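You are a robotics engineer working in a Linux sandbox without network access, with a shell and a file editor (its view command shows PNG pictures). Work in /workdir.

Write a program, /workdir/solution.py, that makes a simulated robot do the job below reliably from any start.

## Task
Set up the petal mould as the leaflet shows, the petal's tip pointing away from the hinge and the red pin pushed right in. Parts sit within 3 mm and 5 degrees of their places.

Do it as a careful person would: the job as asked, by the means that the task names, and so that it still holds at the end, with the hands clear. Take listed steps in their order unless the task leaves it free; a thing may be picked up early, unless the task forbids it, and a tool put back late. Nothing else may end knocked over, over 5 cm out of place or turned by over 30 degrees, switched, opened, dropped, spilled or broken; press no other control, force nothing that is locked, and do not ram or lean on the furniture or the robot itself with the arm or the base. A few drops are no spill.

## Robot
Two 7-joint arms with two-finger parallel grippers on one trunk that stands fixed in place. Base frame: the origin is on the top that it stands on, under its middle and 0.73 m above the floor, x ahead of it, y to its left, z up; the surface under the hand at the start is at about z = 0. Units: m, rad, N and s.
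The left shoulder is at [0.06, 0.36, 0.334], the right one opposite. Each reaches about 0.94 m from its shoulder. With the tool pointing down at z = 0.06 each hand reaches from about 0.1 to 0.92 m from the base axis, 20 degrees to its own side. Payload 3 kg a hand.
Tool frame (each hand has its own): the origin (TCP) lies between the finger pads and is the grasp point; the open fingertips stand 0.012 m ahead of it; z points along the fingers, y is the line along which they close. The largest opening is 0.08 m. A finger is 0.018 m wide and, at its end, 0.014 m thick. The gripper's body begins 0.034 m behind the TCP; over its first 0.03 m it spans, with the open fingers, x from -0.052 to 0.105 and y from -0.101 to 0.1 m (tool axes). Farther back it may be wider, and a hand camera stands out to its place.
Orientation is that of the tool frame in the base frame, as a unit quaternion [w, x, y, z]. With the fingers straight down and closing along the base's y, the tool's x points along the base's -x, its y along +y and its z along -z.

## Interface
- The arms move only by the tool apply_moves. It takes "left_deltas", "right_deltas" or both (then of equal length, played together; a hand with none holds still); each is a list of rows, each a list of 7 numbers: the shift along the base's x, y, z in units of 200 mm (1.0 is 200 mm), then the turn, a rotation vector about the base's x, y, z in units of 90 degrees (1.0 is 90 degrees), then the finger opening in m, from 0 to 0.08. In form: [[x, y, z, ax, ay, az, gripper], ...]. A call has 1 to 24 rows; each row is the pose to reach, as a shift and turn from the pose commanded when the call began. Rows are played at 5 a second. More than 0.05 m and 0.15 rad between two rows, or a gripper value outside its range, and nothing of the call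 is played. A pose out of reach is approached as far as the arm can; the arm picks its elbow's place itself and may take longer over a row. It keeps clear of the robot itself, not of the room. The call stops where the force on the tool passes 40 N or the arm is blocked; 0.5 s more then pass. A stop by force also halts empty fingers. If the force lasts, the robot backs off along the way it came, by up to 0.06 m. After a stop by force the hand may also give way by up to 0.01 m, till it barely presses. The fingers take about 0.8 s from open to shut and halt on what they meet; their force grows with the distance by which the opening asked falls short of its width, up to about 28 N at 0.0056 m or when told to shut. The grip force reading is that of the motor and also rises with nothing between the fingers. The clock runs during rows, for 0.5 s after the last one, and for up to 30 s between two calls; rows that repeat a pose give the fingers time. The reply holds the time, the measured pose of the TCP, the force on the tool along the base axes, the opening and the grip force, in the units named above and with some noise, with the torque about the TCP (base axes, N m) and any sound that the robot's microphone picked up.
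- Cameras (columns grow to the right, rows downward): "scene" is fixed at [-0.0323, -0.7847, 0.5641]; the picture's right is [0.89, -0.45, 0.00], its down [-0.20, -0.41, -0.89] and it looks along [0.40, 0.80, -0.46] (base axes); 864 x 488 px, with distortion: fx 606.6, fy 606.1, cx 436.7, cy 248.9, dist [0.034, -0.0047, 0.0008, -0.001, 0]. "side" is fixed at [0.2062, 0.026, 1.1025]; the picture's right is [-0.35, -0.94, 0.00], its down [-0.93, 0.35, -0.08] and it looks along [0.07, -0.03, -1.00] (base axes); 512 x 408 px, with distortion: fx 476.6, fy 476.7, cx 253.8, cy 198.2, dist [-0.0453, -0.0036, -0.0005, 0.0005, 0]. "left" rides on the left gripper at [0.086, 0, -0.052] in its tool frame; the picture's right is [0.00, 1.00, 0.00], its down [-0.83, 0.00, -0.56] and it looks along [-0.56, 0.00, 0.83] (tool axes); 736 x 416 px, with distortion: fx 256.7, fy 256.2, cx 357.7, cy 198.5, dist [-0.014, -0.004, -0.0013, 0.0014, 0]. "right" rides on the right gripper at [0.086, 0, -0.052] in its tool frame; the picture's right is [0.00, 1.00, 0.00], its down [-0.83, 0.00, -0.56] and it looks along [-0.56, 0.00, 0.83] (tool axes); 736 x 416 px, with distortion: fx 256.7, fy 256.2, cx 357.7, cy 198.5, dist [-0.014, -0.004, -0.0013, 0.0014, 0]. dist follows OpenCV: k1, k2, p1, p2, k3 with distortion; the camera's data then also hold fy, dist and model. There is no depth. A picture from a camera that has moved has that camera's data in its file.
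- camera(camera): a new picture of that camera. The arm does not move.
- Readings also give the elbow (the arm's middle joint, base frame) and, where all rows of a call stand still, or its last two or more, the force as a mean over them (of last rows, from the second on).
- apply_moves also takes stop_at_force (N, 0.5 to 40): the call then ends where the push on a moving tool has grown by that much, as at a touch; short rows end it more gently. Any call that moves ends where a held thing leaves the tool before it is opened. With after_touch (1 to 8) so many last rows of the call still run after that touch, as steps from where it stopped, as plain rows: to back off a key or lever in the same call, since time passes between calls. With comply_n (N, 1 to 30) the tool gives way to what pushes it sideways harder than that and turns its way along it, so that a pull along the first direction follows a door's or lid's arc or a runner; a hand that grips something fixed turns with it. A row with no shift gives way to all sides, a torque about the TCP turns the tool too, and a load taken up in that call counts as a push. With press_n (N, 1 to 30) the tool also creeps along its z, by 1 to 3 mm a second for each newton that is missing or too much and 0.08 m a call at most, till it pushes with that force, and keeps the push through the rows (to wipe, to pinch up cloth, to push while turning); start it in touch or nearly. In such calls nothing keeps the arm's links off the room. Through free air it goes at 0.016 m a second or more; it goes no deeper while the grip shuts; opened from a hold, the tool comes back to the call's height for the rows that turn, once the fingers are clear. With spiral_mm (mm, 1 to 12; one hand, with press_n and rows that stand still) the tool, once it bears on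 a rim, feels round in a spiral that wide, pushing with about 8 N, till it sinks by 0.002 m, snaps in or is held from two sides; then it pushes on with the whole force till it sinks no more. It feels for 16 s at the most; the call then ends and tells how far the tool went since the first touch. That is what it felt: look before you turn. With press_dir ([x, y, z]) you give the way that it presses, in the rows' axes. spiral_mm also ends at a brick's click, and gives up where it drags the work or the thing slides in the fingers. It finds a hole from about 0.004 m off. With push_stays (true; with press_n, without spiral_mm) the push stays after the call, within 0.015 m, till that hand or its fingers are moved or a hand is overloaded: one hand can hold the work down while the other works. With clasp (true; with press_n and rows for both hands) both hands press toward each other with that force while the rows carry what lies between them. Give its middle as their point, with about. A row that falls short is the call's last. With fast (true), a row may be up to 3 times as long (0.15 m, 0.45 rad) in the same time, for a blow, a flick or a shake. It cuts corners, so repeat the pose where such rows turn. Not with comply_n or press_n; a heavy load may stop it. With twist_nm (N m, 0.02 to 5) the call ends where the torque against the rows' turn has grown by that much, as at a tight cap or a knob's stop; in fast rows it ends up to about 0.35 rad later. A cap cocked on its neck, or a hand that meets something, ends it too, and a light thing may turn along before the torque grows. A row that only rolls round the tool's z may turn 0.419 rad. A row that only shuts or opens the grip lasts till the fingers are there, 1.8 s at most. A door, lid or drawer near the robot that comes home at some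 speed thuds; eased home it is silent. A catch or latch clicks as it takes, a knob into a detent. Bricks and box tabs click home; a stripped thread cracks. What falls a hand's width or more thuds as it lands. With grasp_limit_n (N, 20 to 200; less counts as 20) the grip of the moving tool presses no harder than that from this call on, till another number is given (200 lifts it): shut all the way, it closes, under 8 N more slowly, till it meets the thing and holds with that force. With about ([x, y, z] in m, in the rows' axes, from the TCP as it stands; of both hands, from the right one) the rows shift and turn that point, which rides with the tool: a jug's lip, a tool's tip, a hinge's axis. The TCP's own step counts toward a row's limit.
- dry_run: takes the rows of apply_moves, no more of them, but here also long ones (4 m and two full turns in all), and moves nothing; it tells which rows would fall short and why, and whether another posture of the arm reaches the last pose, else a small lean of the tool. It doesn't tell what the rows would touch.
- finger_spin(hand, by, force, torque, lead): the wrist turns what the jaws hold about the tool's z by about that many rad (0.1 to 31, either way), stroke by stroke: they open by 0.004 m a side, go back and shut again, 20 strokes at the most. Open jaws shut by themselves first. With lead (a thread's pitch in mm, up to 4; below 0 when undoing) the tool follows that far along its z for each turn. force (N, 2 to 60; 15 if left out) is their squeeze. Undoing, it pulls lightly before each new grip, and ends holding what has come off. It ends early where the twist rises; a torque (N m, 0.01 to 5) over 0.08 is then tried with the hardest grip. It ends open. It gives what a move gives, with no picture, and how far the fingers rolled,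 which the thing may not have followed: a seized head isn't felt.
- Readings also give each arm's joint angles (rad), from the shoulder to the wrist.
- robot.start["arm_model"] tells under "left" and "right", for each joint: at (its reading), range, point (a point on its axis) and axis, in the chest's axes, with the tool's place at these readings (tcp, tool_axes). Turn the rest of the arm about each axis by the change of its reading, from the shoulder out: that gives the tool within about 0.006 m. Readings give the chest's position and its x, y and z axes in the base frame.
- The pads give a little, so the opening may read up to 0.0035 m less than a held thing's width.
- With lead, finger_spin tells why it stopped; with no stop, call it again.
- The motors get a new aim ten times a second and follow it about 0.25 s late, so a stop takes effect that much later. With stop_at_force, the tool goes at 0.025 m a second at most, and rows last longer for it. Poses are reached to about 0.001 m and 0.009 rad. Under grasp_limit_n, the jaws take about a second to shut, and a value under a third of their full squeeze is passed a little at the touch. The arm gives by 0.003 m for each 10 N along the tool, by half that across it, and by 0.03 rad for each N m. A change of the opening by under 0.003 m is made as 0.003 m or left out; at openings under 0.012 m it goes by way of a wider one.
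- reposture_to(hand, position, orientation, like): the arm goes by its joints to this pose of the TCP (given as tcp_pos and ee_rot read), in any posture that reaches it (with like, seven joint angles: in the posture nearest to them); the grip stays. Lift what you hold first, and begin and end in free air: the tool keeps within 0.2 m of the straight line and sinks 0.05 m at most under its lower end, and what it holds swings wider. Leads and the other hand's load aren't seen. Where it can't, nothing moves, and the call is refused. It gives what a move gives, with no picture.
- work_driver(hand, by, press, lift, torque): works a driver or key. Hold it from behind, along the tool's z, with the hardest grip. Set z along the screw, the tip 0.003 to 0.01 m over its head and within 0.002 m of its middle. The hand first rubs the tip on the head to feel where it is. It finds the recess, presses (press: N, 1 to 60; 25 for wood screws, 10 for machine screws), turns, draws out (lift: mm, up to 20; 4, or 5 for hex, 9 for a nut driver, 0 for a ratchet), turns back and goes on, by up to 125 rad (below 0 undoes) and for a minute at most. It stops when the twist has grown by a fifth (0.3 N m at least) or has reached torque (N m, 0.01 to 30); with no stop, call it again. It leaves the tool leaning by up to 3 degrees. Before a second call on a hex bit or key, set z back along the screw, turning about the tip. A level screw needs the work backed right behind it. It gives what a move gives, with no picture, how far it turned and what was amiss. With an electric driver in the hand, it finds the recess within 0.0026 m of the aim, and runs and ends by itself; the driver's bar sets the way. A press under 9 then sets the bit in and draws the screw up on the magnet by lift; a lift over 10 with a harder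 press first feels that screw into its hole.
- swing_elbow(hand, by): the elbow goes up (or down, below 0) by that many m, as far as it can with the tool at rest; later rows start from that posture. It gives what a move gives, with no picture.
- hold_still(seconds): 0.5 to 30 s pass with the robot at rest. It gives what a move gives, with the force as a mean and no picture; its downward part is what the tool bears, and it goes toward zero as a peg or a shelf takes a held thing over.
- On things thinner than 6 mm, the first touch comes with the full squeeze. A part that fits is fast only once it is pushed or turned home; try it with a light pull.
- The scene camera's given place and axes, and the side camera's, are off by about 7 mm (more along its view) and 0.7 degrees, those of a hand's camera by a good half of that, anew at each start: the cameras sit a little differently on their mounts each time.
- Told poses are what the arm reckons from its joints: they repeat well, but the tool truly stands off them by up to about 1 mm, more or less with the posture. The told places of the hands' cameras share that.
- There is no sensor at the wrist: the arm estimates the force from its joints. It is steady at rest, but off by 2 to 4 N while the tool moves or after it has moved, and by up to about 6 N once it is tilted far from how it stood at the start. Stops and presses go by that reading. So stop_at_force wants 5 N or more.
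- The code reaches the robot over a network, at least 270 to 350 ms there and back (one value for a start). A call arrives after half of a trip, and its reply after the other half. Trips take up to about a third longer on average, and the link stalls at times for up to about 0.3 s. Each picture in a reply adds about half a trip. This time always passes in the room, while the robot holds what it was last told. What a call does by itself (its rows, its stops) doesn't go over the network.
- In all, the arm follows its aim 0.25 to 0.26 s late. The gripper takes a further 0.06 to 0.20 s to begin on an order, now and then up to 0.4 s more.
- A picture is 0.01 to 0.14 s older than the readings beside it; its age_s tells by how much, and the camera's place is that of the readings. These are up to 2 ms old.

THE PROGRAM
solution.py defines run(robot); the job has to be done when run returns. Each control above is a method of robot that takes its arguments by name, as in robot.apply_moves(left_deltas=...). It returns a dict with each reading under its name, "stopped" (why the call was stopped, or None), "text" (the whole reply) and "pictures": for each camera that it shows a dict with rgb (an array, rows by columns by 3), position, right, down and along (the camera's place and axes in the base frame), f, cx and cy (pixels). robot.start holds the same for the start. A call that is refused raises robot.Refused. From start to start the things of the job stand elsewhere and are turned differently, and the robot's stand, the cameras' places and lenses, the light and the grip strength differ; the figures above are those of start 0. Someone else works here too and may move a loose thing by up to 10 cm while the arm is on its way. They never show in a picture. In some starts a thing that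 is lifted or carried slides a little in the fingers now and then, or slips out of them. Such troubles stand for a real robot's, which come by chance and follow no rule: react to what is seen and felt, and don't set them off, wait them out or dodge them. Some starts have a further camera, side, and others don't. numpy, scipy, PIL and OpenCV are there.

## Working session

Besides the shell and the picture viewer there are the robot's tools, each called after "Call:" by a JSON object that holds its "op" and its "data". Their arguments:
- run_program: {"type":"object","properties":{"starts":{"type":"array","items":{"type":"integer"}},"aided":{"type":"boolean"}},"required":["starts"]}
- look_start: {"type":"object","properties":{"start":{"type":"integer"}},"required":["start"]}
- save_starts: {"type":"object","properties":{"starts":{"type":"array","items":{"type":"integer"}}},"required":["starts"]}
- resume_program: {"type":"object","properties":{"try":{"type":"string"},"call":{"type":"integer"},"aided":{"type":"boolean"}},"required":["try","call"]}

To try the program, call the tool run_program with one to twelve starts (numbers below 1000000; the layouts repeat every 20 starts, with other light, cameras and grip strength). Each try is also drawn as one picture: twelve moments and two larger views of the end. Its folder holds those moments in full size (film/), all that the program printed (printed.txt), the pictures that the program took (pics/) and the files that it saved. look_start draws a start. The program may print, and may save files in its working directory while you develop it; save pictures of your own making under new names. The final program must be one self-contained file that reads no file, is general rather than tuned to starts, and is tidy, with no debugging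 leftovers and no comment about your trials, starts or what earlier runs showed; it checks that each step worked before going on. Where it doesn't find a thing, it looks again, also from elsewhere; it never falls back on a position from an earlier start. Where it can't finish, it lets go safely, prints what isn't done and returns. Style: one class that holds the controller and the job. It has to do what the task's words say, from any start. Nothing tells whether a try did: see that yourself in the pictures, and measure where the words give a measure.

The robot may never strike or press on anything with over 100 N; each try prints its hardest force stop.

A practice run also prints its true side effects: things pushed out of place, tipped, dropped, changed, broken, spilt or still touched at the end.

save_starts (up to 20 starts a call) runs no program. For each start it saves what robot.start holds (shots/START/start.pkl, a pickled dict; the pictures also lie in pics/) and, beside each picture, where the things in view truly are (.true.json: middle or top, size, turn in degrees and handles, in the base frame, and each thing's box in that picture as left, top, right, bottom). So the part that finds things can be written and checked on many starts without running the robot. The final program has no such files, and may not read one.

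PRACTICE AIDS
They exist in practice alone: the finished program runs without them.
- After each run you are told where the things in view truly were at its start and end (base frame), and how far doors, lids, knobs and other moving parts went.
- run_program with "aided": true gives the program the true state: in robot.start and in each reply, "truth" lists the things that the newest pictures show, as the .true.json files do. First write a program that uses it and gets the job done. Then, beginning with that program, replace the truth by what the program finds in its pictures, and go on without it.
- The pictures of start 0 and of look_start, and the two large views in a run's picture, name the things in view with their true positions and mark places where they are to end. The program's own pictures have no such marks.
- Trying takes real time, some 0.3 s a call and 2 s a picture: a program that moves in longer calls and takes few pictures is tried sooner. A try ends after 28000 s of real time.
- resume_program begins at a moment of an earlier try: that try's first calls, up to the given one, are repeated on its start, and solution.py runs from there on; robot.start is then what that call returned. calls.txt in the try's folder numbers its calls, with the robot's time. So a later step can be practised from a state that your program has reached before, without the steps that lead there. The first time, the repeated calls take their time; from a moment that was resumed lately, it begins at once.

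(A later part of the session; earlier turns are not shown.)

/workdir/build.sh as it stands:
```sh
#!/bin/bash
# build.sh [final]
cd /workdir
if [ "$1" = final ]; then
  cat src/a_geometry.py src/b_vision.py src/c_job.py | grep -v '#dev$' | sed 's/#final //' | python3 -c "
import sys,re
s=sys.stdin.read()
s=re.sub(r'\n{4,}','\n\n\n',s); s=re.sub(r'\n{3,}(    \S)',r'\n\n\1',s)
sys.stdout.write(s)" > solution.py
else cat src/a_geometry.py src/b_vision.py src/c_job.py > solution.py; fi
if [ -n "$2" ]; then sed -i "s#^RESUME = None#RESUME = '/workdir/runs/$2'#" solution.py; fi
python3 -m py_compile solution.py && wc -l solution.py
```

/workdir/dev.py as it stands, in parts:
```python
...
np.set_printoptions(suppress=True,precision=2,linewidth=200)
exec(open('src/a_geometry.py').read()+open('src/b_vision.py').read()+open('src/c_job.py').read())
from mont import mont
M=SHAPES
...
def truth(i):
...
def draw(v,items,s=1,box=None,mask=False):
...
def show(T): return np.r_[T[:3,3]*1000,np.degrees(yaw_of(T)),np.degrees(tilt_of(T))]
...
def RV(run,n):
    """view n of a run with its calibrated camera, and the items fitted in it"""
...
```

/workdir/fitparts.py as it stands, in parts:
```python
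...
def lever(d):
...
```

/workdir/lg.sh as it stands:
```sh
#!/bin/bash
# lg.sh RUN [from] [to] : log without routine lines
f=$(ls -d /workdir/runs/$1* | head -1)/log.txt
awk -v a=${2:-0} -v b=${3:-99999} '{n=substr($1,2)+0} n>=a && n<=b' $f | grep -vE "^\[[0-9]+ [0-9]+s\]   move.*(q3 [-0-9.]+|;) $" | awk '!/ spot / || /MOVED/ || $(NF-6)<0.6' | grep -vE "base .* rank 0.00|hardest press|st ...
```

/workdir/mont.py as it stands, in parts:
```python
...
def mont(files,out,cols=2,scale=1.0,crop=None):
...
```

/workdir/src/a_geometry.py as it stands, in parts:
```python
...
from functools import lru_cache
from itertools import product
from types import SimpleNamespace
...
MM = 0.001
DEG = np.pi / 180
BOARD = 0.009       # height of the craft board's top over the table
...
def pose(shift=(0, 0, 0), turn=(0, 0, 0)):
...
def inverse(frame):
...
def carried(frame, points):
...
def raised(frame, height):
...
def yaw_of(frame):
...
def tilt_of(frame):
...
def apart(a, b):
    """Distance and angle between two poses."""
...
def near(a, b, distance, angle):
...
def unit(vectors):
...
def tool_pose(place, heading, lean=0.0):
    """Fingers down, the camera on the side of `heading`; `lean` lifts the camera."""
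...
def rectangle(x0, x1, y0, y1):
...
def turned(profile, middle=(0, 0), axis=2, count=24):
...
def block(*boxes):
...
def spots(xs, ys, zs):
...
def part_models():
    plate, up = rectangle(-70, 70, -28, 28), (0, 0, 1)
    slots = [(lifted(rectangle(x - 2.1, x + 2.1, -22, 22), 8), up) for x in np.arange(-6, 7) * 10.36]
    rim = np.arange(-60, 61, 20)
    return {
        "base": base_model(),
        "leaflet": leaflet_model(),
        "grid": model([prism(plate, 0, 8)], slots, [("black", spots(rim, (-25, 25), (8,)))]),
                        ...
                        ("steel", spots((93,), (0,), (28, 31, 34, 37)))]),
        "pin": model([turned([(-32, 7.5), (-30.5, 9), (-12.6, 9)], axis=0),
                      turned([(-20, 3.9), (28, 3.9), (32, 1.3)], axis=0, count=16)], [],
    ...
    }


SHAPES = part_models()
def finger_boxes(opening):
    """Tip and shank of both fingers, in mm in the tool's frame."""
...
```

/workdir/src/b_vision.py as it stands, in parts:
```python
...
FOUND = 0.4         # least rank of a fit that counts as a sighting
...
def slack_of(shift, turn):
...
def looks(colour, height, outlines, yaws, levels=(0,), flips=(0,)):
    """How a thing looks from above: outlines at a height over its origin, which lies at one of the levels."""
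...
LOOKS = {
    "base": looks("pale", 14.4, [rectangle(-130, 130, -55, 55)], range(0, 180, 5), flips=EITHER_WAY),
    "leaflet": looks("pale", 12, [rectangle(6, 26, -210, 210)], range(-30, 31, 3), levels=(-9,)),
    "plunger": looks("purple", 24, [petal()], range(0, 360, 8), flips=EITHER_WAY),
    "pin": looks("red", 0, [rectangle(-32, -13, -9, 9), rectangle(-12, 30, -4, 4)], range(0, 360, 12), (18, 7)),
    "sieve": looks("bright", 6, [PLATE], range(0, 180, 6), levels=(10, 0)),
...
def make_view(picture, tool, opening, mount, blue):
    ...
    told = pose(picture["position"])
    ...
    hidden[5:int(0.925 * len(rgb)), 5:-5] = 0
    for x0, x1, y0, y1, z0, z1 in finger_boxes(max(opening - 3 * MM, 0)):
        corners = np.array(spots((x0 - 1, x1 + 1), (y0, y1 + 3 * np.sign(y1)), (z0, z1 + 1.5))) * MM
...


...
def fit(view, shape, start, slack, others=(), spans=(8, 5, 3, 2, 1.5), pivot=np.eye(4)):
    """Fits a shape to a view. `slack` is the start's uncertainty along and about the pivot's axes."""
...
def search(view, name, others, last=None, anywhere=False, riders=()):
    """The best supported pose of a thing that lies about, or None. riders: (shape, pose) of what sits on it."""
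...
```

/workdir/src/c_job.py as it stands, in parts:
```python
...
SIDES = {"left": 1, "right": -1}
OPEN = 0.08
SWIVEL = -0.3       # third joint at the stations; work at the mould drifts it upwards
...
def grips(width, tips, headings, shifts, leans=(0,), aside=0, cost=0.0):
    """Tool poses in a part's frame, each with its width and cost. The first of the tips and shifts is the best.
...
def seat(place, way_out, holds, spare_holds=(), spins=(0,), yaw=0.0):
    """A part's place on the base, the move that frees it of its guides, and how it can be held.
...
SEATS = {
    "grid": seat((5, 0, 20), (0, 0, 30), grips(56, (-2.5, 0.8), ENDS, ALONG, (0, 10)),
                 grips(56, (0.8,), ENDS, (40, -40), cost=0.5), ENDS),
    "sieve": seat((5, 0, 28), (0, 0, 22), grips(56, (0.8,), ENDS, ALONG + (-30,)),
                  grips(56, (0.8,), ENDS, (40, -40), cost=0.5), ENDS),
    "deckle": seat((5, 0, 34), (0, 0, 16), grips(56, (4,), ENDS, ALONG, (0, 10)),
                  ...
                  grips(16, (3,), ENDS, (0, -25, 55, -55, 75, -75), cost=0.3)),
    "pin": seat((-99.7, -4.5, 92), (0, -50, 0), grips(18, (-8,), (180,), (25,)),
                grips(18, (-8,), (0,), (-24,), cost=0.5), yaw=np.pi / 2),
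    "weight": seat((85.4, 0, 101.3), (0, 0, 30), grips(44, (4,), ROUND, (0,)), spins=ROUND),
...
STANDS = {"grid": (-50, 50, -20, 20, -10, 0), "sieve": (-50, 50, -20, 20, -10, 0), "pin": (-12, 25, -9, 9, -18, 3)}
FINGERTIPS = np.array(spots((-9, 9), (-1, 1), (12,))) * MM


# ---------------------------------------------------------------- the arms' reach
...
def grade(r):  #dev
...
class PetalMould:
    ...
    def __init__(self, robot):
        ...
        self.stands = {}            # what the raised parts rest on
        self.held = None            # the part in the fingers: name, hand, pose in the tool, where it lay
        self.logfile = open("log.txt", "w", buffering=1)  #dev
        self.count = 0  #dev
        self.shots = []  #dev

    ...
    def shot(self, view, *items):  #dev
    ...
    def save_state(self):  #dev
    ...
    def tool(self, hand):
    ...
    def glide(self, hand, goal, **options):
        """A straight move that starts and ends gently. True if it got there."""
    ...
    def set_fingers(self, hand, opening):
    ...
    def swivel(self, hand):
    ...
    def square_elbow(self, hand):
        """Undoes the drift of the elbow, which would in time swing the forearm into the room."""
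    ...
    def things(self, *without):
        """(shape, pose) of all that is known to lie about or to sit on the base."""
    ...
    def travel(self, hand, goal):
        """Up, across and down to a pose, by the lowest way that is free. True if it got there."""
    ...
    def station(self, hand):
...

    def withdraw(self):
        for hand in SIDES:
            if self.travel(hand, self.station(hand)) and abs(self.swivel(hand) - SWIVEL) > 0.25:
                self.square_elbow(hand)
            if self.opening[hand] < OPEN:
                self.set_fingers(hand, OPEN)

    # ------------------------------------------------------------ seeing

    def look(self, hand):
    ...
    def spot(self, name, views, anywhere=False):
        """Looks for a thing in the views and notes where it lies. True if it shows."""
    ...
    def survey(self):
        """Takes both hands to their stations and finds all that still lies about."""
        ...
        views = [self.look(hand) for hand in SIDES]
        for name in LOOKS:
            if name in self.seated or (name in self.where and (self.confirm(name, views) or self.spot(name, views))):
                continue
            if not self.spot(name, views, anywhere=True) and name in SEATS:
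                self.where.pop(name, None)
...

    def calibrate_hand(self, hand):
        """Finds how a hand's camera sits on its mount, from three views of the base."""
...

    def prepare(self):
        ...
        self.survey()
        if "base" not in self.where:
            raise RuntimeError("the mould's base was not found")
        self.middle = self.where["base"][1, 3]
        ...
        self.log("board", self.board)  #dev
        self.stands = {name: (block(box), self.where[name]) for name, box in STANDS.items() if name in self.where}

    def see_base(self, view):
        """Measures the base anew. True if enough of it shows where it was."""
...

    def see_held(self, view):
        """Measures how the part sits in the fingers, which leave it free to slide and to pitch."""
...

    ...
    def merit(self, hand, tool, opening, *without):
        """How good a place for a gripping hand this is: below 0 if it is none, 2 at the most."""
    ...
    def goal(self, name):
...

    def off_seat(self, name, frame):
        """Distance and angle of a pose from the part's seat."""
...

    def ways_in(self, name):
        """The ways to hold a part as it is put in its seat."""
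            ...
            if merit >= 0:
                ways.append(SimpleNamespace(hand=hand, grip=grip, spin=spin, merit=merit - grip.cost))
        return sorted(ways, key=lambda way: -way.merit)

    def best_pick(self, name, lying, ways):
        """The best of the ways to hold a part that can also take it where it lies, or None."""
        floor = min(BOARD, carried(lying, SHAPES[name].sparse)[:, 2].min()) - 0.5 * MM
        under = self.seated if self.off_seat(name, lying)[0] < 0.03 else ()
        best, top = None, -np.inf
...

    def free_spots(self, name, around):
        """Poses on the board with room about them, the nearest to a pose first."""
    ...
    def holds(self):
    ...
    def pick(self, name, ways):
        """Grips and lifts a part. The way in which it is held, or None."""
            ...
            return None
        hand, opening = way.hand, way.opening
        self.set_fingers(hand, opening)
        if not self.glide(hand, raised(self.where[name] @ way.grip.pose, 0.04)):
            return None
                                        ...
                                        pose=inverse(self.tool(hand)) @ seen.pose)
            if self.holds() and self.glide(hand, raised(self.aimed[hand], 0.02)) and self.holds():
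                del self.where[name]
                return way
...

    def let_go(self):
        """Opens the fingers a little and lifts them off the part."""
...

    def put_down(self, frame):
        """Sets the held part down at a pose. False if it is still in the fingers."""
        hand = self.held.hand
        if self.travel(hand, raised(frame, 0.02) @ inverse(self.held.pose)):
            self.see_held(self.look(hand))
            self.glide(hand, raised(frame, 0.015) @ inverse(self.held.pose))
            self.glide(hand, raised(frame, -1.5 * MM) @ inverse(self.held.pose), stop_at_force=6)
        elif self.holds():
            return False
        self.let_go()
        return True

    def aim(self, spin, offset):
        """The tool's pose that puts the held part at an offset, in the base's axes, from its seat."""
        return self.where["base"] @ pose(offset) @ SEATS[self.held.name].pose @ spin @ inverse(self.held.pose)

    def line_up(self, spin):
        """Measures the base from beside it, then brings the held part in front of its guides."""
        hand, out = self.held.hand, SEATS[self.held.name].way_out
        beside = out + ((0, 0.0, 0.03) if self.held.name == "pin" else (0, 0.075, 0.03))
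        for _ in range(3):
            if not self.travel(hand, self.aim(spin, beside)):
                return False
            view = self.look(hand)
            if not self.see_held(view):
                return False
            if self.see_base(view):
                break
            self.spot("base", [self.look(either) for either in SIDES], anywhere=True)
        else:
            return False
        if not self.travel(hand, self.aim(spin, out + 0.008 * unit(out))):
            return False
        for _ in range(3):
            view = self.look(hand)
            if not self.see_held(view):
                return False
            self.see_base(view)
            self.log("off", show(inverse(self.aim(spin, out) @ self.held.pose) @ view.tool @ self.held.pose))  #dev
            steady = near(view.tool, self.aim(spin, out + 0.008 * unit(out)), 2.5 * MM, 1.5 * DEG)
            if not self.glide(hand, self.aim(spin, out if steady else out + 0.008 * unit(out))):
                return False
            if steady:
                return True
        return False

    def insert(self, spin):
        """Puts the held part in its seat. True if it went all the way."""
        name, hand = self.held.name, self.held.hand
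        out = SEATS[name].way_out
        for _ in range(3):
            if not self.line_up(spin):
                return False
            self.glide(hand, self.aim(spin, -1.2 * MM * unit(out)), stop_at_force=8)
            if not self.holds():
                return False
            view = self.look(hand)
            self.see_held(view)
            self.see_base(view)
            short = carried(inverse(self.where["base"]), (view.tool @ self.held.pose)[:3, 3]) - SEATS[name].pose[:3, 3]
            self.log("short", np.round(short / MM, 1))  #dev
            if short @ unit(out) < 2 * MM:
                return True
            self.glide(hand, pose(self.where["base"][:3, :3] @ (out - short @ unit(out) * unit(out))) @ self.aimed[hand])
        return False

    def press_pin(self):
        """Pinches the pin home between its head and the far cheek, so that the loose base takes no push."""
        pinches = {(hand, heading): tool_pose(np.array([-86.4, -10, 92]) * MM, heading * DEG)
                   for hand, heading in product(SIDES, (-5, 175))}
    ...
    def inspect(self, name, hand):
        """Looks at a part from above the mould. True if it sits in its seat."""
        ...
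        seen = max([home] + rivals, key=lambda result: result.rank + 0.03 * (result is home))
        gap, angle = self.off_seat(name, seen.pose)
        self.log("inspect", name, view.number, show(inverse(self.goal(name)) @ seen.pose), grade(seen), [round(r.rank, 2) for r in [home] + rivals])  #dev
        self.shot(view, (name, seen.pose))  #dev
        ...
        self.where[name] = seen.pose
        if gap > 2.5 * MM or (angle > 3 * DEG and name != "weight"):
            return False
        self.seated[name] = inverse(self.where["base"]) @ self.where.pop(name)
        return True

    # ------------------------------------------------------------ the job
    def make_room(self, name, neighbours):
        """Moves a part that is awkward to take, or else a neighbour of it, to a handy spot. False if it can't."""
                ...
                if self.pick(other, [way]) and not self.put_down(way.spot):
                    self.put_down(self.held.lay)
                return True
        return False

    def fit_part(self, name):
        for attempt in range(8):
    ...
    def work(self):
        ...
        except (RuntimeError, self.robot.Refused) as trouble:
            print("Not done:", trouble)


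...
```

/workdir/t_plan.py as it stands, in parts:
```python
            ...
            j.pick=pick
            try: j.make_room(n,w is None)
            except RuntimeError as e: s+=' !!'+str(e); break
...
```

```bash
cd /workdir; for r in 013_start20 013_start22 013_start28; do echo == $r; ./lg.sh $r | awk '/way pin/{p=1} /way weight/{p=0} p' | cut -c1-150; done
```

```text
== 013_start20
191 way pin right [-25,0,4,0,180,0] 0.034 3.21
197 check [-0.4,-0.2,0.1,0,-0.1,-0.3] r 0.63 e 0.69 c 0.94 s 0.87
203 held slid [-1.5,0.2,0.9,0,-0.9,0] r 0.60 e 0.71 c 1.00 s 0.52 0
203 base [276.4,35.7,8.8,0,0,-90.1] r 0.60 e 0.76 c 1.00 s 0.38
207 held slid [0,0.2,-0.3,0,0.6,0.1] r 0.54 e 0.63 c 1.00 s 0.52 0
207 base [276.9,35.5,8.8,0,0,-90.2] r 0.50 e 0.71 c 1.00 s 0.24
207 off [-9.5,1,0.1,0.1,0.5,0.1]
210 held slid [-0.1,0.3,-0.3,0,1,0] r 0.37 e 0.52 c 1.00 s 0.25 0
210 base [276.4,35.5,8.9,0,0,-90.1] r 0.63 e 0.82 c 1.00 s 0.36
210 short [-0.  -0.1 -0.1]
215 base [276.4,35.6,9.2,0,0,-90.1] r 0.63 e 0.77 c 1.00 s 0.43
215 inspect pin 215 [-0.1,0.2,-1.7,-0.1,0.9,0.2] r 0.75 e 0.89 c 1.00 s 0.50 [(0.66),(0.75)]
218 state saved
== 013_start22
167 way pin right [-25,0,4,0,180,0] 0.034 3.2
173 check [-0.5,-0.4,-0.1,0,0,-0.2] r 0.63 e 0.68 c 0.95 s 0.87
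179 held slid [-1.4,0.8,0.7,0,-0.6,-0.2] r 0.59 e 0.71 c 0.98 s 0.51 0
179 base [275.7,35.4,8.9,0,0,-90] r 0.60 e 0.76 c 1.00 s 0.39
182 held slid [-0.2,0.1,0.7,0,-0.4,0.3] r 0.55 e 0.65 c 1.00 s 0.52 0
182 base [275.7,35.5,8.8,0,0,-90.1] r 0.52 e 0.74 c 1.00 s 0.25
182 off [-8.5,0.4,0.2,0.4,-0.6,0.2]
185 held slid [-0.9,0.3,1.1,0,-8.3,0] r 0.37 e 0.57 c 1.00 s 0.17 2
185 base [275.5,35.7,8.7,0,0,-90.1] r 0.63 e 0.80 c 1.00 s 0.38
185 short [0.2 2.  2.3]
190 base [274.7,35.3,9.2,0,0,-90.1] r 0.63 e 0.77 c 1.00 s 0.45
190 inspect pin 190 [-0.1,-0.2,0,0,0,-0.2] r 0.66 e 0.76 c 1.00 s 0.55 [(0.66),(0.46)]
193 state saved
== 013_start28
165 way pin right [-25,0,4,0,180,0] 0.034 2.43
171 check [-0.4,-0.2,0.2,0,-0.1,-0.4] r 0.67 e 0.70 c 1.00 s 0.83
177 held slid [-1.1,0.4,0.6,0,-0.3,-0.2] r 0.50 e 0.62 c 0.98 s 0.46 0
177 base [275.4,36.1,8.8,0,0,-90] r 0.54 e 0.74 c 0.92 s 0.39
181 held slid [-0.8,0,0.1,0,0,0.2] r 0.46 e 0.56 c 1.00 s 0.46 0
181 base [276,36.1,9,0,0,-90] r 0.50 e 0.71 c 1.00 s 0.25
181 off [-8.3,-0.2,-1,0.1,0,0]
184 held slid [1.3,0.2,-0.6,0,0.7,0] r 0.34 e 0.48 c 0.99 s 0.27 0
184 base [275.1,36,8.7,0,0,-90.1] r 0.61 e 0.79 c 1.00 s 0.37
184 short [ 0.4 -0.9  0.4]
189 base [274.6,35.9,9.3,0,0,-90] r 0.63 e 0.78 c 1.00 s 0.43
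189 inspect pin 189 [-0.4,0.1,-1.3,0.2,0.6,-0.3] r 0.61 e 0.74 c 1.00 s 0.48 [(0.56),(0.61)]
192 spot leaflet 192 [523.1,117.2,0,0,0,0.1] r 0.05 e 0.95 c 0.07 s 0.28 
192 state saved
```

```bash
cd /workdir; python3 ov.py 013_start23 3 2 220,150,500,416 195 202 205 208 336 343
```

```text
(no output)
```

View /workdir/v/m.png

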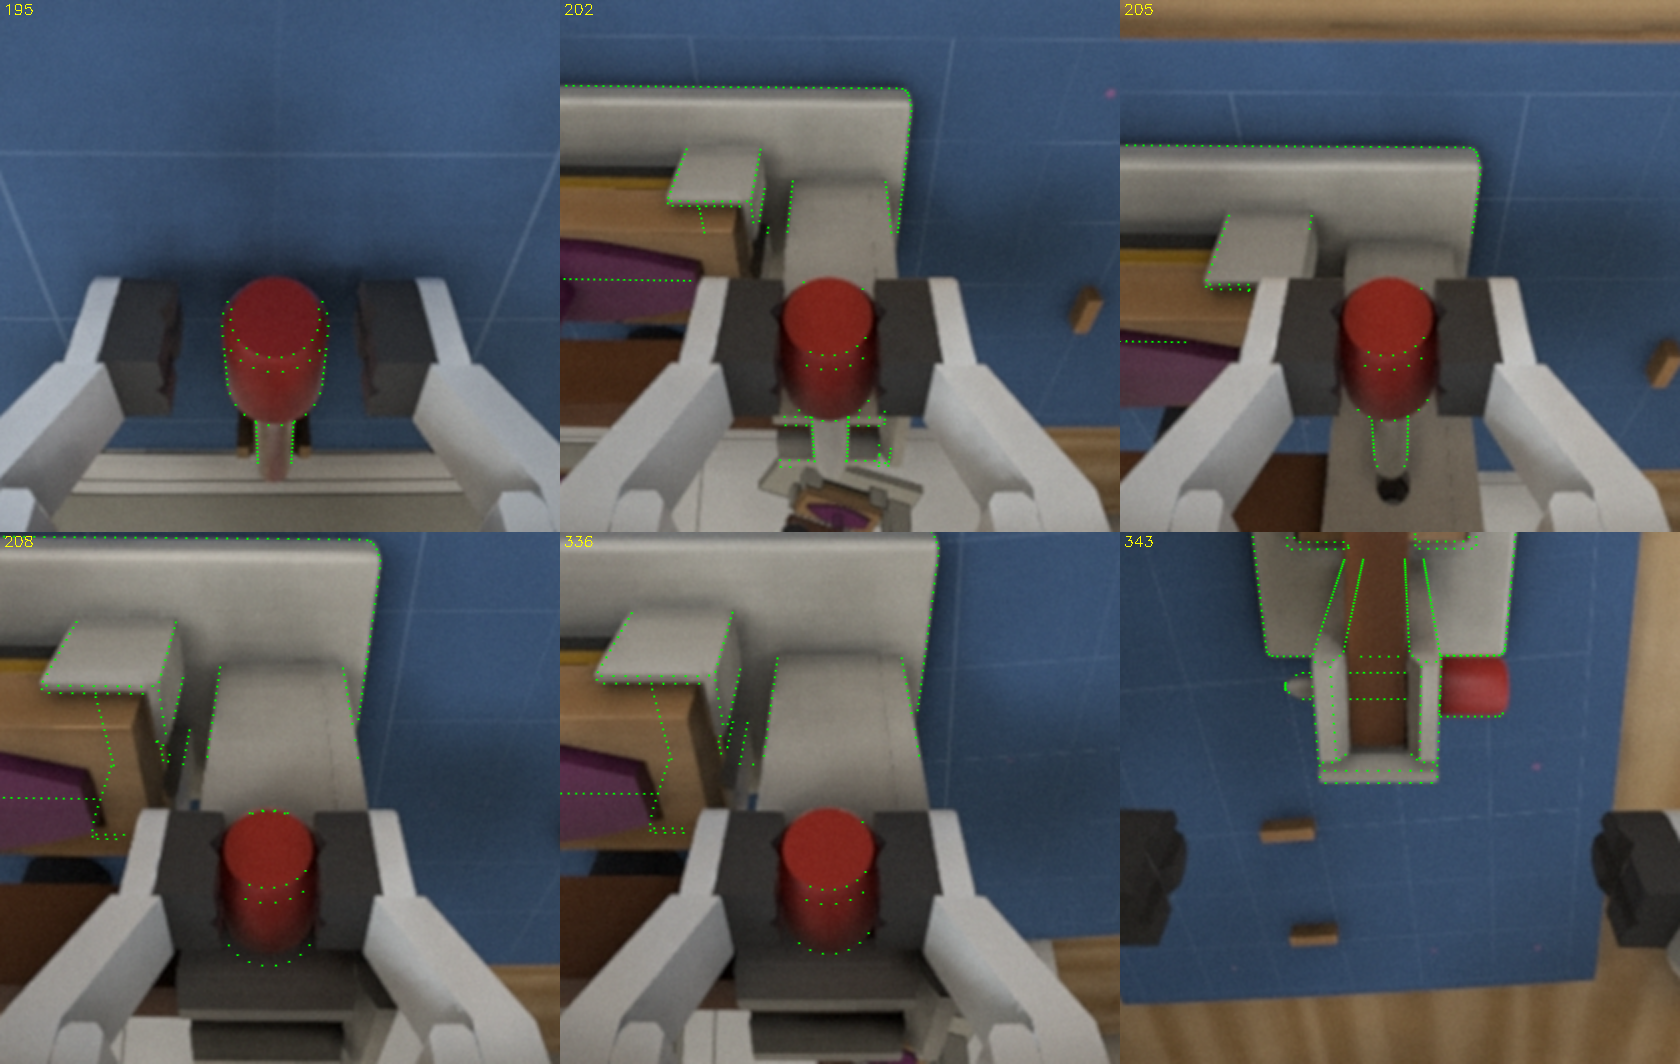

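```bash
cd /workdir
cat > t_leaf.py <<'E'
from dev import *
import sys
for run in sys.argv[1:]:
    d=glob.glob(f'runs/{run}')[0]; st=int(d.split('start')[1]); T=truth(st)
    log=open(d+'/log.txt').read().split('\n')
    n=[int(l[1:].split()[0]) for l in log if 'state saved' in l][0]
    for k in (n-1,n):
        v,items=RV(run,k)
        if not items: print(run,k,'no cam'); continue
        t=time.time(); r=search(v,'leaflet',[(M[a],T[a]) for a in T if a!='leaflet'],None,True)
        print(run,k,'true',show(T['leaflet'])[:4],'got',r and show(r.pose)[:4],r and grade(r),f'{time.time()-t:.1f}s')
E
python3 t_leaf.py 013_start20 013_start22 013_start23 013_start28 008_start11 006_start7; python3 - <<'E'
from dev import *
print([ (round(truth(i)['leaflet'][0,3]*1000), round((truth(i)['leaflet'][1,3]-truth(i)['base'][1,3])*1000), round(np.degrees(yaw_of(truth(i)['leaflet'])))) for i in range(20)])
ims=[]
for run,k in (('013_start28',23),('013_start28',24),('013_start22',23),('013_start22',24)):
    v,_=RV(run,k); ims.append(draw(v,[(M['leaflet'],truth(int(run.split('start')[1]))['leaflet'])],1))
mont(ims,'v/m.png',2)
E
```

```text
013_start20 23 true [528.5  30.    0.5   0. ] got [530.66  27.93   0.11  -0.14] rank 0.79 e 0.96 c 1.00 s 0.47 0.8s
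013_start20 24 true [528.5  30.    0.5   0. ] got [530.71  30.81   0.2    0.05] rank 0.77 e 0.92 c 1.00 s 0.49 0.9s
013_start22 23 true [531.51   2.68   0.5   -1.  ] got [526.76   4.66  -0.     1.33] rank 0.30 e 0.55 c 0.71 s 0.35 0.9s
013_start22 24 true [531.51   2.68   0.5   -1.  ] got [532.67   3.2    0.16  -0.64] rank 0.78 e 0.92 c 1.00 s 0.51 0.9s
013_start23 24 true [530.5  -9.    0.5   0. ] got [526.85  -9.47   0.01  -1.32] rank 0.36 e 0.52 c 0.82 s 0.47 1.0s
013_start23 25 true [530.5  -9.    0.5   0. ] got [532.41 -10.36   0.14   0.31] rank 0.79 e 0.95 c 1.00 s 0.47 0.8s
013_start28 23 true [535.51 119.68   0.5   -1.  ] got [530.67 108.98  -0.02   2.72] rank 0.35 e 0.69 c 0.60 s 0.55 1.0s
013_start28 24 true [535.51 119.68   0.5   -1.  ] got [527.93 147.6    0.     1.93] rank 0.17 e 0.45 c 0.53 s 0.24 0.9s
008_start11 72 true [533.5   5.    0.5   0. ] got [524.97   8.36  -0.01   0.01] rank 0.04 e 0.93 c 0.05 s 0.41 0.6s
008_start11 73 true [533.5   5.    0.5   0. ] got [534.83  15.82   0.     0.11] rank 0.69 e 0.82 c 1.00 s 0.50 0.7s
[(528, -5, 0), (528, -5, 0), (532, -32, -1), (530, 6, 0), (528, -5, 0), (528, -5, 0), (539, 13, 1), (528, -5, 0), (536, 85, -1), (528, -5, 0), (528, -5, 0), (534, -30, 0), (528, -5, 0), (534, -7, 0), (528, -5, 0), (538, -33, -1), (528, -5, 0), (532, 14, 1), (528, -5, 0), (528, -5, 0)]Traceback (most recent call last):
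  File "/workdir/t_leaf.py", line 6, in <module>
    n=[int(l[1:].split()[0]) for l in log if 'state saved' in l][0]
      ~~~~~~~~~~~~~~~~~~~~~~~~~~~~~~~~~~~~~~~~~~~~~~~~~~~~~~~~~~^^^
IndexError: list index out of range
```

View /workdir/v/m.png

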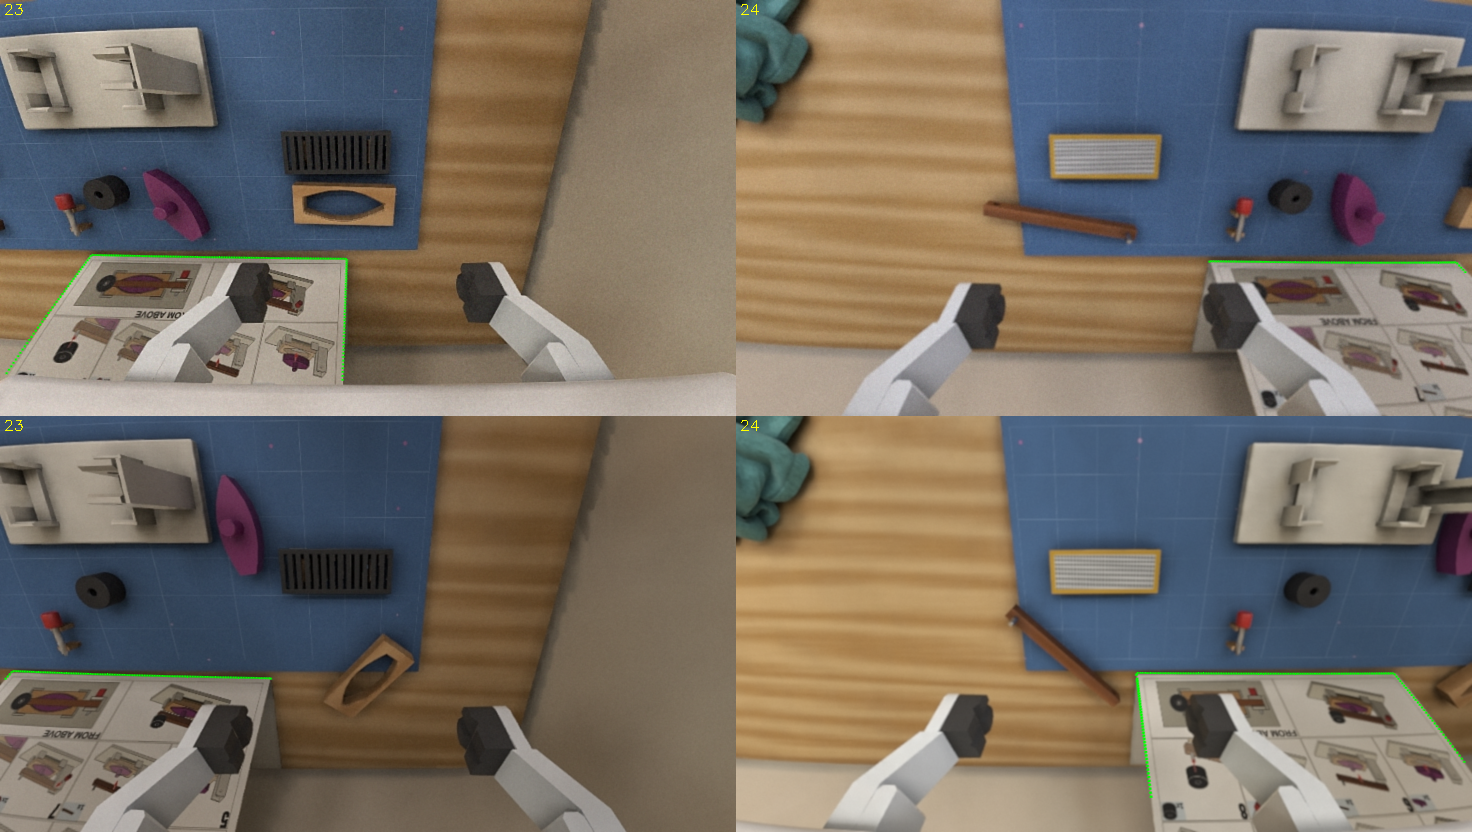

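```bash
cd /workdir; python3 - <<'E'
import re
p='src/b_vision.py'; s=open(p).read()
s=s.replace('''looks("pale", 12, [rectangle(6, 26, -210, 210)], range(-30, 31, 3), levels=(-9,))''','''looks("pale", 2, [rectangle(1, 16, -210, 210)], np.arange(-30, 31, 1.5), levels=(-9,))''')
open(p,'w').write(s)
E
python3 t_leaf.py 013_start20 013_start22 013_start23 013_start28 008_start11
```

```text
013_start20 23 true [528.5  30.    0.5   0. ] got [530.68  27.89   0.1   -0.14] rank 0.79 e 0.96 c 1.00 s 0.47 1.1s
013_start20 24 true [528.5  30.    0.5   0. ] got [530.73  30.82   0.18   0.05] rank 0.77 e 0.92 c 1.00 s 0.49 1.1s
013_start22 23 true [531.51   2.68   0.5   -1.  ] got [532.97  -0.21   0.01  -0.7 ] rank 0.75 e 0.99 c 1.00 s 0.33 0.9s
013_start22 24 true [531.51   2.68   0.5   -1.  ] got [532.68   3.21   0.15  -0.64] rank 0.78 e 0.92 c 1.00 s 0.51 1.0s
013_start23 24 true [530.5  -9.    0.5   0. ] got [531.83 -10.94   0.14   0.3 ] rank 0.77 e 0.93 c 1.00 s 0.48 1.1s
013_start23 25 true [530.5  -9.    0.5   0. ] got [532.44 -10.31   0.12   0.31] rank 0.78 e 0.94 c 1.00 s 0.47 1.1s
013_start28 23 true [535.51 119.68   0.5   -1.  ] got [536.99 120.16   0.06  -0.98] rank 0.77 e 0.90 c 1.00 s 0.53 1.1s
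013_start28 24 true [535.51 119.68   0.5   -1.  ] got [535.95 124.     0.03  -0.99] rank 0.71 e 0.99 c 1.00 s 0.26 1.1s
008_start11 72 true [533.5   5.    0.5   0. ] got [536.27   1.31   0.02   0.08] rank 0.76 e 0.99 c 1.00 s 0.35 1.0s
008_start11 73 true [533.5   5.    0.5   0. ] got [534.71   5.58   0.13   0.23] rank 0.78 e 0.92 c 1.00 s 0.50 1.1s
```

```bash
cd /workdir; python3 - <<'E'
p='src/a_geometry.py'; s=open(p).read()
s=s.replace("turned([(-32, 7.5), (-30.5, 9), (-12.6, 9)], axis=0)","turned([(-32, 7.5), (-30.9, 8.5), (-29.5, 9), (-12.6, 9)], axis=0)")
s=s.replace("from itertools import product","from itertools import islice, product")
open(p,'w').write(s)

p='src/c_job.py'; s=open(p).read()
def rep(a,b,n=1):
    global s
    assert s.count(a)==n,(a,s.count(a))
    s=s.replace(a,b)
def method(name,new):
    global s
    import re
    m=re.search(r'    def '+name+r'\(self.*?(?=\n    def |\n    # ---|\n\nRESUME)',s,re.S)
    s=s[:m.start()]+new.strip('\n')+'\n'+s[m.end():]
rep('''grips(18, (-8,), (180,), (25,)),
                grips(18, (-8,), (0,), (-24,), cost=0.5), yaw=np.pi / 2),''','''grips(18, (-8,), (0,), (-25.5,)),
                grips(18, (-8,), (180,), (24,), cost=0.5), yaw=np.pi / 2),''')
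rep('''FINGERTIPS = np.array(spots((-9, 9), (-1, 1), (12,))) * MM
''','''FINGERTIPS = np.array(spots((-9, 9), (-1, 1), (12,))) * MM
LEVER_HOLE, LEVER_PEG = np.array([-92, 0, 10]) * MM, np.array([93, 0, 42]) * MM
''')
rep('''        self.held = None            # the part in the fingers: name, hand, pose in the tool, where it lay
''','''        self.held = None            # the part in the fingers: name, hand, pose in the tool, where it lay
        self.tried = []             # the ways of holding the present part that have been tried
''')
method('withdraw','''
    def withdraw(self):
        for hand in SIDES:
            there = near(self.aimed[hand], self.station(hand), 5 * MM, 2 * DEG) or self.travel(hand, self.station(hand))
            if there and abs(self.swivel(hand) - SWIVEL) > 0.25:
                self.square_elbow(hand)
            if self.opening[hand] < OPEN:
                self.set_fingers(hand, OPEN)
''')
rep('''    def calibrate_hand(self, hand):''','''    def find(self, name):
        """Looks for a missing thing from further places. True if it is known where it lies."""
        viewpoints = ((0.33, 0.05, 0.22, 90), (0.42, 0.12, 0.22, 180), (0.40, 0.45, 0.28, 90), (0.38, 0.25, 0.2, 135))
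        for (x, y, z, heading), (hand, side) in product(viewpoints, SIDES.items()):
            if name in self.where:
                break
            self.log("NOTE looking for", name)  #dev
            if self.travel(hand, tool_pose((x, self.middle + y * side, z), heading * side * DEG, 15 * DEG)):
                self.spot(name, [self.look(hand)], anywhere=True)
            self.withdraw()
        return name in self.where

    def calibrate_hand(self, hand):''')
rep('''        if "base" not in self.where:
            raise RuntimeError("the mould's base was not found")''','''        if not self.find("base"):
            raise RuntimeError("the mould's base was not found")''')
rep('''        self.stands = {name: (block(box), self.where[name]) for name, box in STANDS.items() if name in self.where}
''','''        for name in LOOKS:
            self.find(name)
        self.stands = {name: (block(box), self.where[name]) for name, box in STANDS.items() if name in self.where}
''')
rep('''    def see_held(self, view):''','''    def see_lever(self, view):
        """Measures the hinged lever, which has a little play from side to side."""
        base, others = self.where["base"], self.things("lever") + [(SHAPES["weight"], view.tool @ self.held.pose)]
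        result = fit(view, SHAPES["lever"], base @ self.seated["lever"], slack_of((1, 0.5, 0.5), (0.1, 0.2, 1.5)),
                     others, pivot=pose(LEVER_HOLE))
        self.log("lever", view.number, show(inverse(self.goal("lever")) @ result.pose), grade(result))  #dev
        self.shot(view, ("lever", result.pose))  #dev
        if result.rank > FOUND:
            self.seated["lever"] = inverse(base) @ result.pose

    def see_held(self, view):''')
method('off_seat','''
    def way_out(self, name):
        """The move, in the base's axes, that frees a part of its guides. The weight's peg goes with the lever."""
        if name != "weight":
            return SEATS[name].way_out
        astray = carried(self.seated["lever"], LEVER_PEG) - carried(SEATS["lever"].pose, LEVER_PEG)
        return SEATS[name].way_out + astray * (1, 1, 0)

    def off_seat(self, name, frame):
        """How far a pose is from the part's seat: along the way out, across it, and in angle."""
        offset = carried(inverse(self.where["base"]), frame[:3, 3]) - SEATS[name].pose[:3, 3]
        direction = unit(SEATS[name].way_out)
        angle = min(apart(self.goal(name) @ spin, frame)[1] for spin in SEATS[name].spins)
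        return offset @ direction, np.linalg.norm(np.cross(offset, direction)), angle

    def in_guides(self, name, frame):
        along, across, _ = self.off_seat(name, frame)
        return -5 * MM < along < np.linalg.norm(SEATS[name].way_out) - 5 * MM and across < 0.01
''')
rep('''                ways.append(SimpleNamespace(hand=hand, grip=grip, spin=spin, merit=merit - grip.cost))''',
'''                tries = sum(way.hand == hand and near(way.grip.pose, grip.pose, 0.02, 20 * DEG) for way in self.tried)
                merit -= grip.cost + 0.5 * max(0, tries - 1)
                ways.append(SimpleNamespace(hand=hand, grip=grip, spin=spin, merit=merit))''')
rep('''        under = self.seated if self.off_seat(name, lying)[0] < 0.03 else ()''','''        under = self.seated if self.in_guides(name, lying) else ()''')
rep('''            if self.holds() and self.glide(hand, raised(self.aimed[hand], 0.02)) and self.holds():
                del self.where[name]''','''            clear = self.drawn_out() if self.in_guides(name, seen.pose) else raised(self.aimed[hand], 0.02)
            if self.holds() and self.glide(hand, clear) and self.holds():
                del self.where[name]''')
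rep('''        hand, opening = way.hand, way.opening
        self.set_fingers(hand, opening)''','''        hand, opening = way.hand, way.opening
        self.tried.append(way)
        self.set_fingers(hand, opening)''')
method('put_down','''
    def put_down(self, frame):
        """Sets the held part down at a pose. False if it is still in the fingers."""
        held = self.held
        if self.holds() and self.merit(held.hand, frame @ inverse(held.pose), held.width + 0.008, held.name) < -0.3:
            return False
        if self.holds() and self.travel(held.hand, raised(frame, 0.025) @ inverse(held.pose)):
            self.see_held(self.look(held.hand))
            if self.glide(held.hand, raised(frame, 0.02) @ inverse(held.pose), stop_at_force=6):
                self.glide(held.hand, raised(frame, -1.5 * MM) @ inverse(held.pose), stop_at_force=6)
        elif self.holds():
            return False
        self.let_go()
        return True

    def put_back(self):
        """Sets the held part down where it lay, else on a free spot, else on what is right below it."""
        held = self.held
        handy = [held.lay] if tilt_of(held.lay) < 12 * DEG and held.lay[2, 3] < BOARD + 0.02 else []
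        if not any(map(self.put_down, handy + list(islice(self.free_spots(held.name, held.lay), 60)))):
            self.glide(held.hand, raised(self.aimed[held.hand], BOARD - self.aimed[held.hand][2, 3]), stop_at_force=6)
            self.let_go()
''')
rep('''    def line_up(self, spin):''','''    def drawn_out(self):
        """The tool's pose that draws the held part straight back out of its guides."""
        name, hand = self.held.name, self.held.hand
        out, along = SEATS[name].way_out, self.off_seat(name, self.tool(hand) @ self.held.pose)[0]
        return pose(self.where["base"][:3, :3] @ (out - along * unit(out))) @ self.aimed[hand]

    def line_up(self, spin):''')
method('line_up','''
    def line_up(self, spin):
        """Measures the base from beside it, then brings the held part in front of its guides."""
        name, hand = self.held.name, self.held.hand
        beside = SEATS[name].way_out + ((0, -0.01, 0.03) if name == "pin" else (0, 0.075, 0.03))
        for _ in range(3):
            if not self.travel(hand, self.aim(spin, beside)):
                return False
            view = self.look(hand)
            if not self.see_held(view):
                return False
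            if self.see_base(view):
                break
            self.spot("base", [self.look(either) for either in SIDES], anywhere=True)
        else:
            return False
        gap = 0.008 * unit(SEATS[name].way_out)
        if not self.travel(hand, self.aim(spin, self.way_out(name) + gap)):
            return False
        for _ in range(3):
            view = self.look(hand)
            if not self.see_held(view):
                return False
            self.see_base(view)
            if name == "weight":
                self.see_lever(view)
            out = self.way_out(name)
            self.log("off", show(inverse(self.aim(spin, out) @ self.held.pose) @ view.tool @ self.held.pose))  #dev
            steady = near(view.tool, self.aim(spin, out + gap), 2.5 * MM, 1.5 * DEG)
            if not self.glide(hand, self.aim(spin, out if steady else out + gap)):
                return False
            if steady:
                return True
        return False
''')
method('insert','''
    def insert(self, spin):
        """Puts the held part in its seat. True if it went all the way, or the pin through both cheeks."""
        name, hand = self.held.name, self.held.hand
        for _ in range(3):
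            if not self.line_up(spin):
                return False
            overshoot = -(0.3 if name == "pin" else 1.2) * MM * unit(SEATS[name].way_out)
            self.glide(hand, self.aim(spin, overshoot), stop_at_force=8)
            if not self.holds():
                return False
            view = self.look(hand)
            if name != "pin":
                self.see_held(view)
            self.see_base(view)
            short = self.off_seat(name, view.tool @ self.held.pose)[0]
            self.log("short", np.round(np.array(self.off_seat(name, view.tool @ self.held.pose)) / (MM, MM, DEG), 1))  #dev
            if short < (10 if name == "pin" else 2) * MM:
                return True
            if not self.glide(hand, self.drawn_out()):
                return False
        return False
''')
rep('''        gap, angle = self.off_seat(name, seen.pose)
''','''        along, across, angle = self.off_seat(name, seen.pose)
''')
rep('''        if gap > 2.5 * MM or (angle > 3 * DEG and name != "weight"):
            return False
        self.seated[name] = inverse(self.where["base"]) @ self.where.pop(name)
        return True
''','''        if name == "pin":
            sits = -3 * MM < along < 0.7 * MM and across < 4 * MM
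        else:
            sits = -4 * MM < along < 2 * MM and across < 2.5 * MM and angle < (9 if name == "weight" else 3) * DEG
        if sits:
            self.seated[name] = inverse(self.where["base"]) @ self.where.pop(name)
        return sits

    def settle(self, name, hand):
        """Checks a part that is in its guides, and presses a proud pin home. True if it sits in its seat."""
        for _ in range(3):
            if not self.in_guides(name, self.where[name]) or self.inspect(name, hand):
                break
            along, across, _ = self.off_seat(name, self.where[name])
            if name != "pin" or along > 0.018 or across > 4 * MM:
                break
            hand = self.press_pin()
        return name in self.seated
''')
rep('''                    self.put_down(self.held.lay)
                return True''','''                    self.put_back()
                return True''')
method('fit_part','''
    def bring(self, name, ways):
        """One attempt to take a part to its seat, or else to where it is easier to take."""
        way = self.best_pick(name, self.where[name], ways)
        if way is None:
            if not self.make_room(name, neighbours=True):
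                raise RuntimeError(f"there is no room to take the {name}")
        elif not self.tried and way.merit < ways[0].merit + 0.7 and self.make_room(name, neighbours=False):
            return
        elif way := self.pick(name, ways):
            if self.insert(way.spin):
                self.let_go()
                self.settle(name, way.hand)
            else:
                self.put_back()

    def fit_part(self, name):
        self.tried = []
        for _ in range(10):
            self.save_state()  #dev
            if not self.find(name):
                raise RuntimeError(f"the {name} was not found")
            ways = self.ways_in(name)
            if not ways:
                raise RuntimeError(f"neither hand can reach the seat of the {name}")
            if not self.settle(name, ways[0].hand):
                self.bring(name, ways)
            self.survey()
            if name in self.seated:
                return
        raise RuntimeError(f"the {name} could not be put in")
''')
rep('''            print("Not done:", trouble)
''','''            print(f"Stopped: {trouble}. Not in place:", ", ".join(name for name in SEATS if name not in self.seated))
            if self.held:
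                self.put_back()
            self.withdraw()
''')
open(p,'w').write(s)
p='src/b_vision.py'; s=open(p).read()
rep("finger_boxes(max(opening - 3 * MM, 0))","finger_boxes(max(opening - 2 * MM, 0))")
open(p,'w').write(s)
E
./build.sh; sed -i 's/j.make_room(n,w is None)/j.make_room(n,w is None)/' t_plan.py; time python3 t_plan.py 2>&1 | cut -c1-260
```

```text
1355 solution.py
0   ASIDE sieve r h0 x40 z13 l0 o72 m2.6 [ 365. -260.   19.  -90.    0.] -> [ 287. -193.    9.   30.    0.] | sie r h0 x14 z13 l0 o72 m3.1  ASIDE deckle l h0 x0 z16 l0 o72 m4.0 [527. 335.   8. 148.   0.] -> [487. 347.   9.  90.   0.] | dec l h180 x26 z17 l10 o
1   ASIDE deckle l h0 x0 z16 l0 o72 m4.0 [489. 360.   9. 126.   0.] -> [487. 367.   9.  90.   0.] | dec l h180 x26 z17 l10 o72 m3.5 1s
2   ASIDE plunger l h15 x0 z42 l10 o34 m2.3 [ 313.  206.    9. -173.    0.] -> [347. 227.   9. 180.   0.] | plu l h-150 x0 z41 l0 o34 m4.0 3s
3   ASIDE deckle l h0 x0 z16 l0 o72 m4.0 [510. 326.   9. 134.   0.] -> [487. 317.   9.  90.   0.] | dec l h180 x26 z17 l10 o72 m3.3  ASIDE lever r h180 x-26 z15 l0 o32 m4.0 [ 463. -294.    9.   66.    0.] -> [ 447. -303.    9.  120.    0.] | lev r h0 x26 z15 l
4  1s
5   ASIDE lever r h180 x-26 z15 l0 o32 m4.0 [ 480. -205.    9.   76.    0.] -> [ 447. -233.    9.  120.    0.] | lev r h0 x26 z15 l0 o32 m4.0 | pin r h0 x-26 z4 l0 o34 m2.4 1s
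6   ASIDE deckle l h180 x-26 z16 l0 o72 m3.7 [523. 318.   9. -11.   0.] -> [487. 367.   9. -90.   0.] | dec l h180 x26 z17 l10 o72 m3.5 1s
7  1s
8   ASIDE deckle l h90 x-63 z16 l0 o30 m2.7 [438. 328.   9.  88.   0.] -> [467. 347.   9.  90.   0.] | gri l h180 x26 z14 l10 o72 m3.0 | pin r h0 x-26 z4 l0 o34 m2.5 1s
9  1s
10   ASIDE deckle l h0 x0 z16 l0 o72 m4.0 [484. 333.   9. 143.   0.] -> [487. 347.   9.  90.   0.] | dec l h180 x26 z17 l10 o72 m3.5 1s
11  1s
12   ASIDE lever r h180 x-40 z15 l0 o32 m3.9 [ 443. -200.    9.   87.    0.] -> [ 427. -193.    9.  120.    0.] | lev r h0 x26 z15 l0 o32 m4.0 | pin r h0 x-26 z4 l0 o34 m2.4 1s
13   ASIDE deckle l h180 x0 z16 l0 o72 m4.0 [494. 335.   9. -96.   0.] -> [487. 347.   9. -90.   0.] | dec l h180 x26 z17 l10 o72 m3.5 | pin r h0 x-26 z4 l0 o34 m2.5 1s
14  1s
15  1s
16   ASIDE lever r h0 x-25 z15 l0 o32 m2.7 [ 511. -173.    9.  143.    0.] -> [ 487. -173.    9.  -90.    0.] | lev r h0 x26 z15 l0 o32 m4.0 1s
17  1s
18   ASIDE deckle l h180 x-14 z16 l0 o72 m3.9 [465. 300.   9. -90.   0.] -> [467. 347.   9. -90.   0.] | dec l h180 x26 z17 l10 o72 m3.5 2s
19  1s
real	0m24.220s
user	0m23.450s
sys	0m0.147s
```

```bash
cd /workdir; ./build.sh dev 013_start23/state189.pkl
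```

```text
1355 solution.py
```

Call:
{"op": "resume_program", "data": {"try": "013_start23", "call": 189}}

```text
start 23: the program ran to its end; ended at 596 s after 96 calls; force stops 0; side effects: none; picture: runs/014_start23/film.png
truly, at the start (base frame, m): drain grid middle [0.365, 0.27, 0.023], turned -90.0 degrees; wire sieve plate middle [0.365, -0.31, 0.022], turned -90.0 degrees; petal deckle middle [0.51, 0.326, 0.019], turned 134.0 degrees; petal plunger middle [0.393, 0.107, 0.033], turned 119.0 degrees; press lever middle [0.463, -0.294, 0.03], turned 66.0 degrees; hinge pin middle [0.452, -0.12, 0.027], turned -90.0 degrees; iron weight middle [0.413, -0.02, 0.022], turned 148.0 degrees; petal mould leaflet middle [0.627, -0.009, 0.133], turned -90.0 degrees; blue craft board middle [0.35, -0.02, 0.014], turned -90.0 degrees
truly, at the end (base frame, m): drain grid middle [0.275, -0.02, 0.033], turned -90.0 degrees; wire sieve plate middle [0.275, -0.02, 0.04], turned -90.0 degrees; petal deckle middle [0.275, -0.019, 0.053], turned -90.0 degrees; petal plunger middle [0.274, -0.019, 0.067], turned -90.0 degrees; press lever middle [0.275, -0.008, 0.112], turned -90.0 degrees; hinge pin middle [0.27, 0.084, 0.102], turned -90.0 degrees; iron weight middle [0.275, -0.1, 0.123], turned -82.0 degrees; mould base middle [0.275, -0.015, 0.063], turned -90.0 degrees; blue craft board middle [0.35, -0.02, 0.014], turned -90.0 degrees; petal mould leaflet middle [0.627, -0.009, 0.133], turned -90.0 degrees
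```

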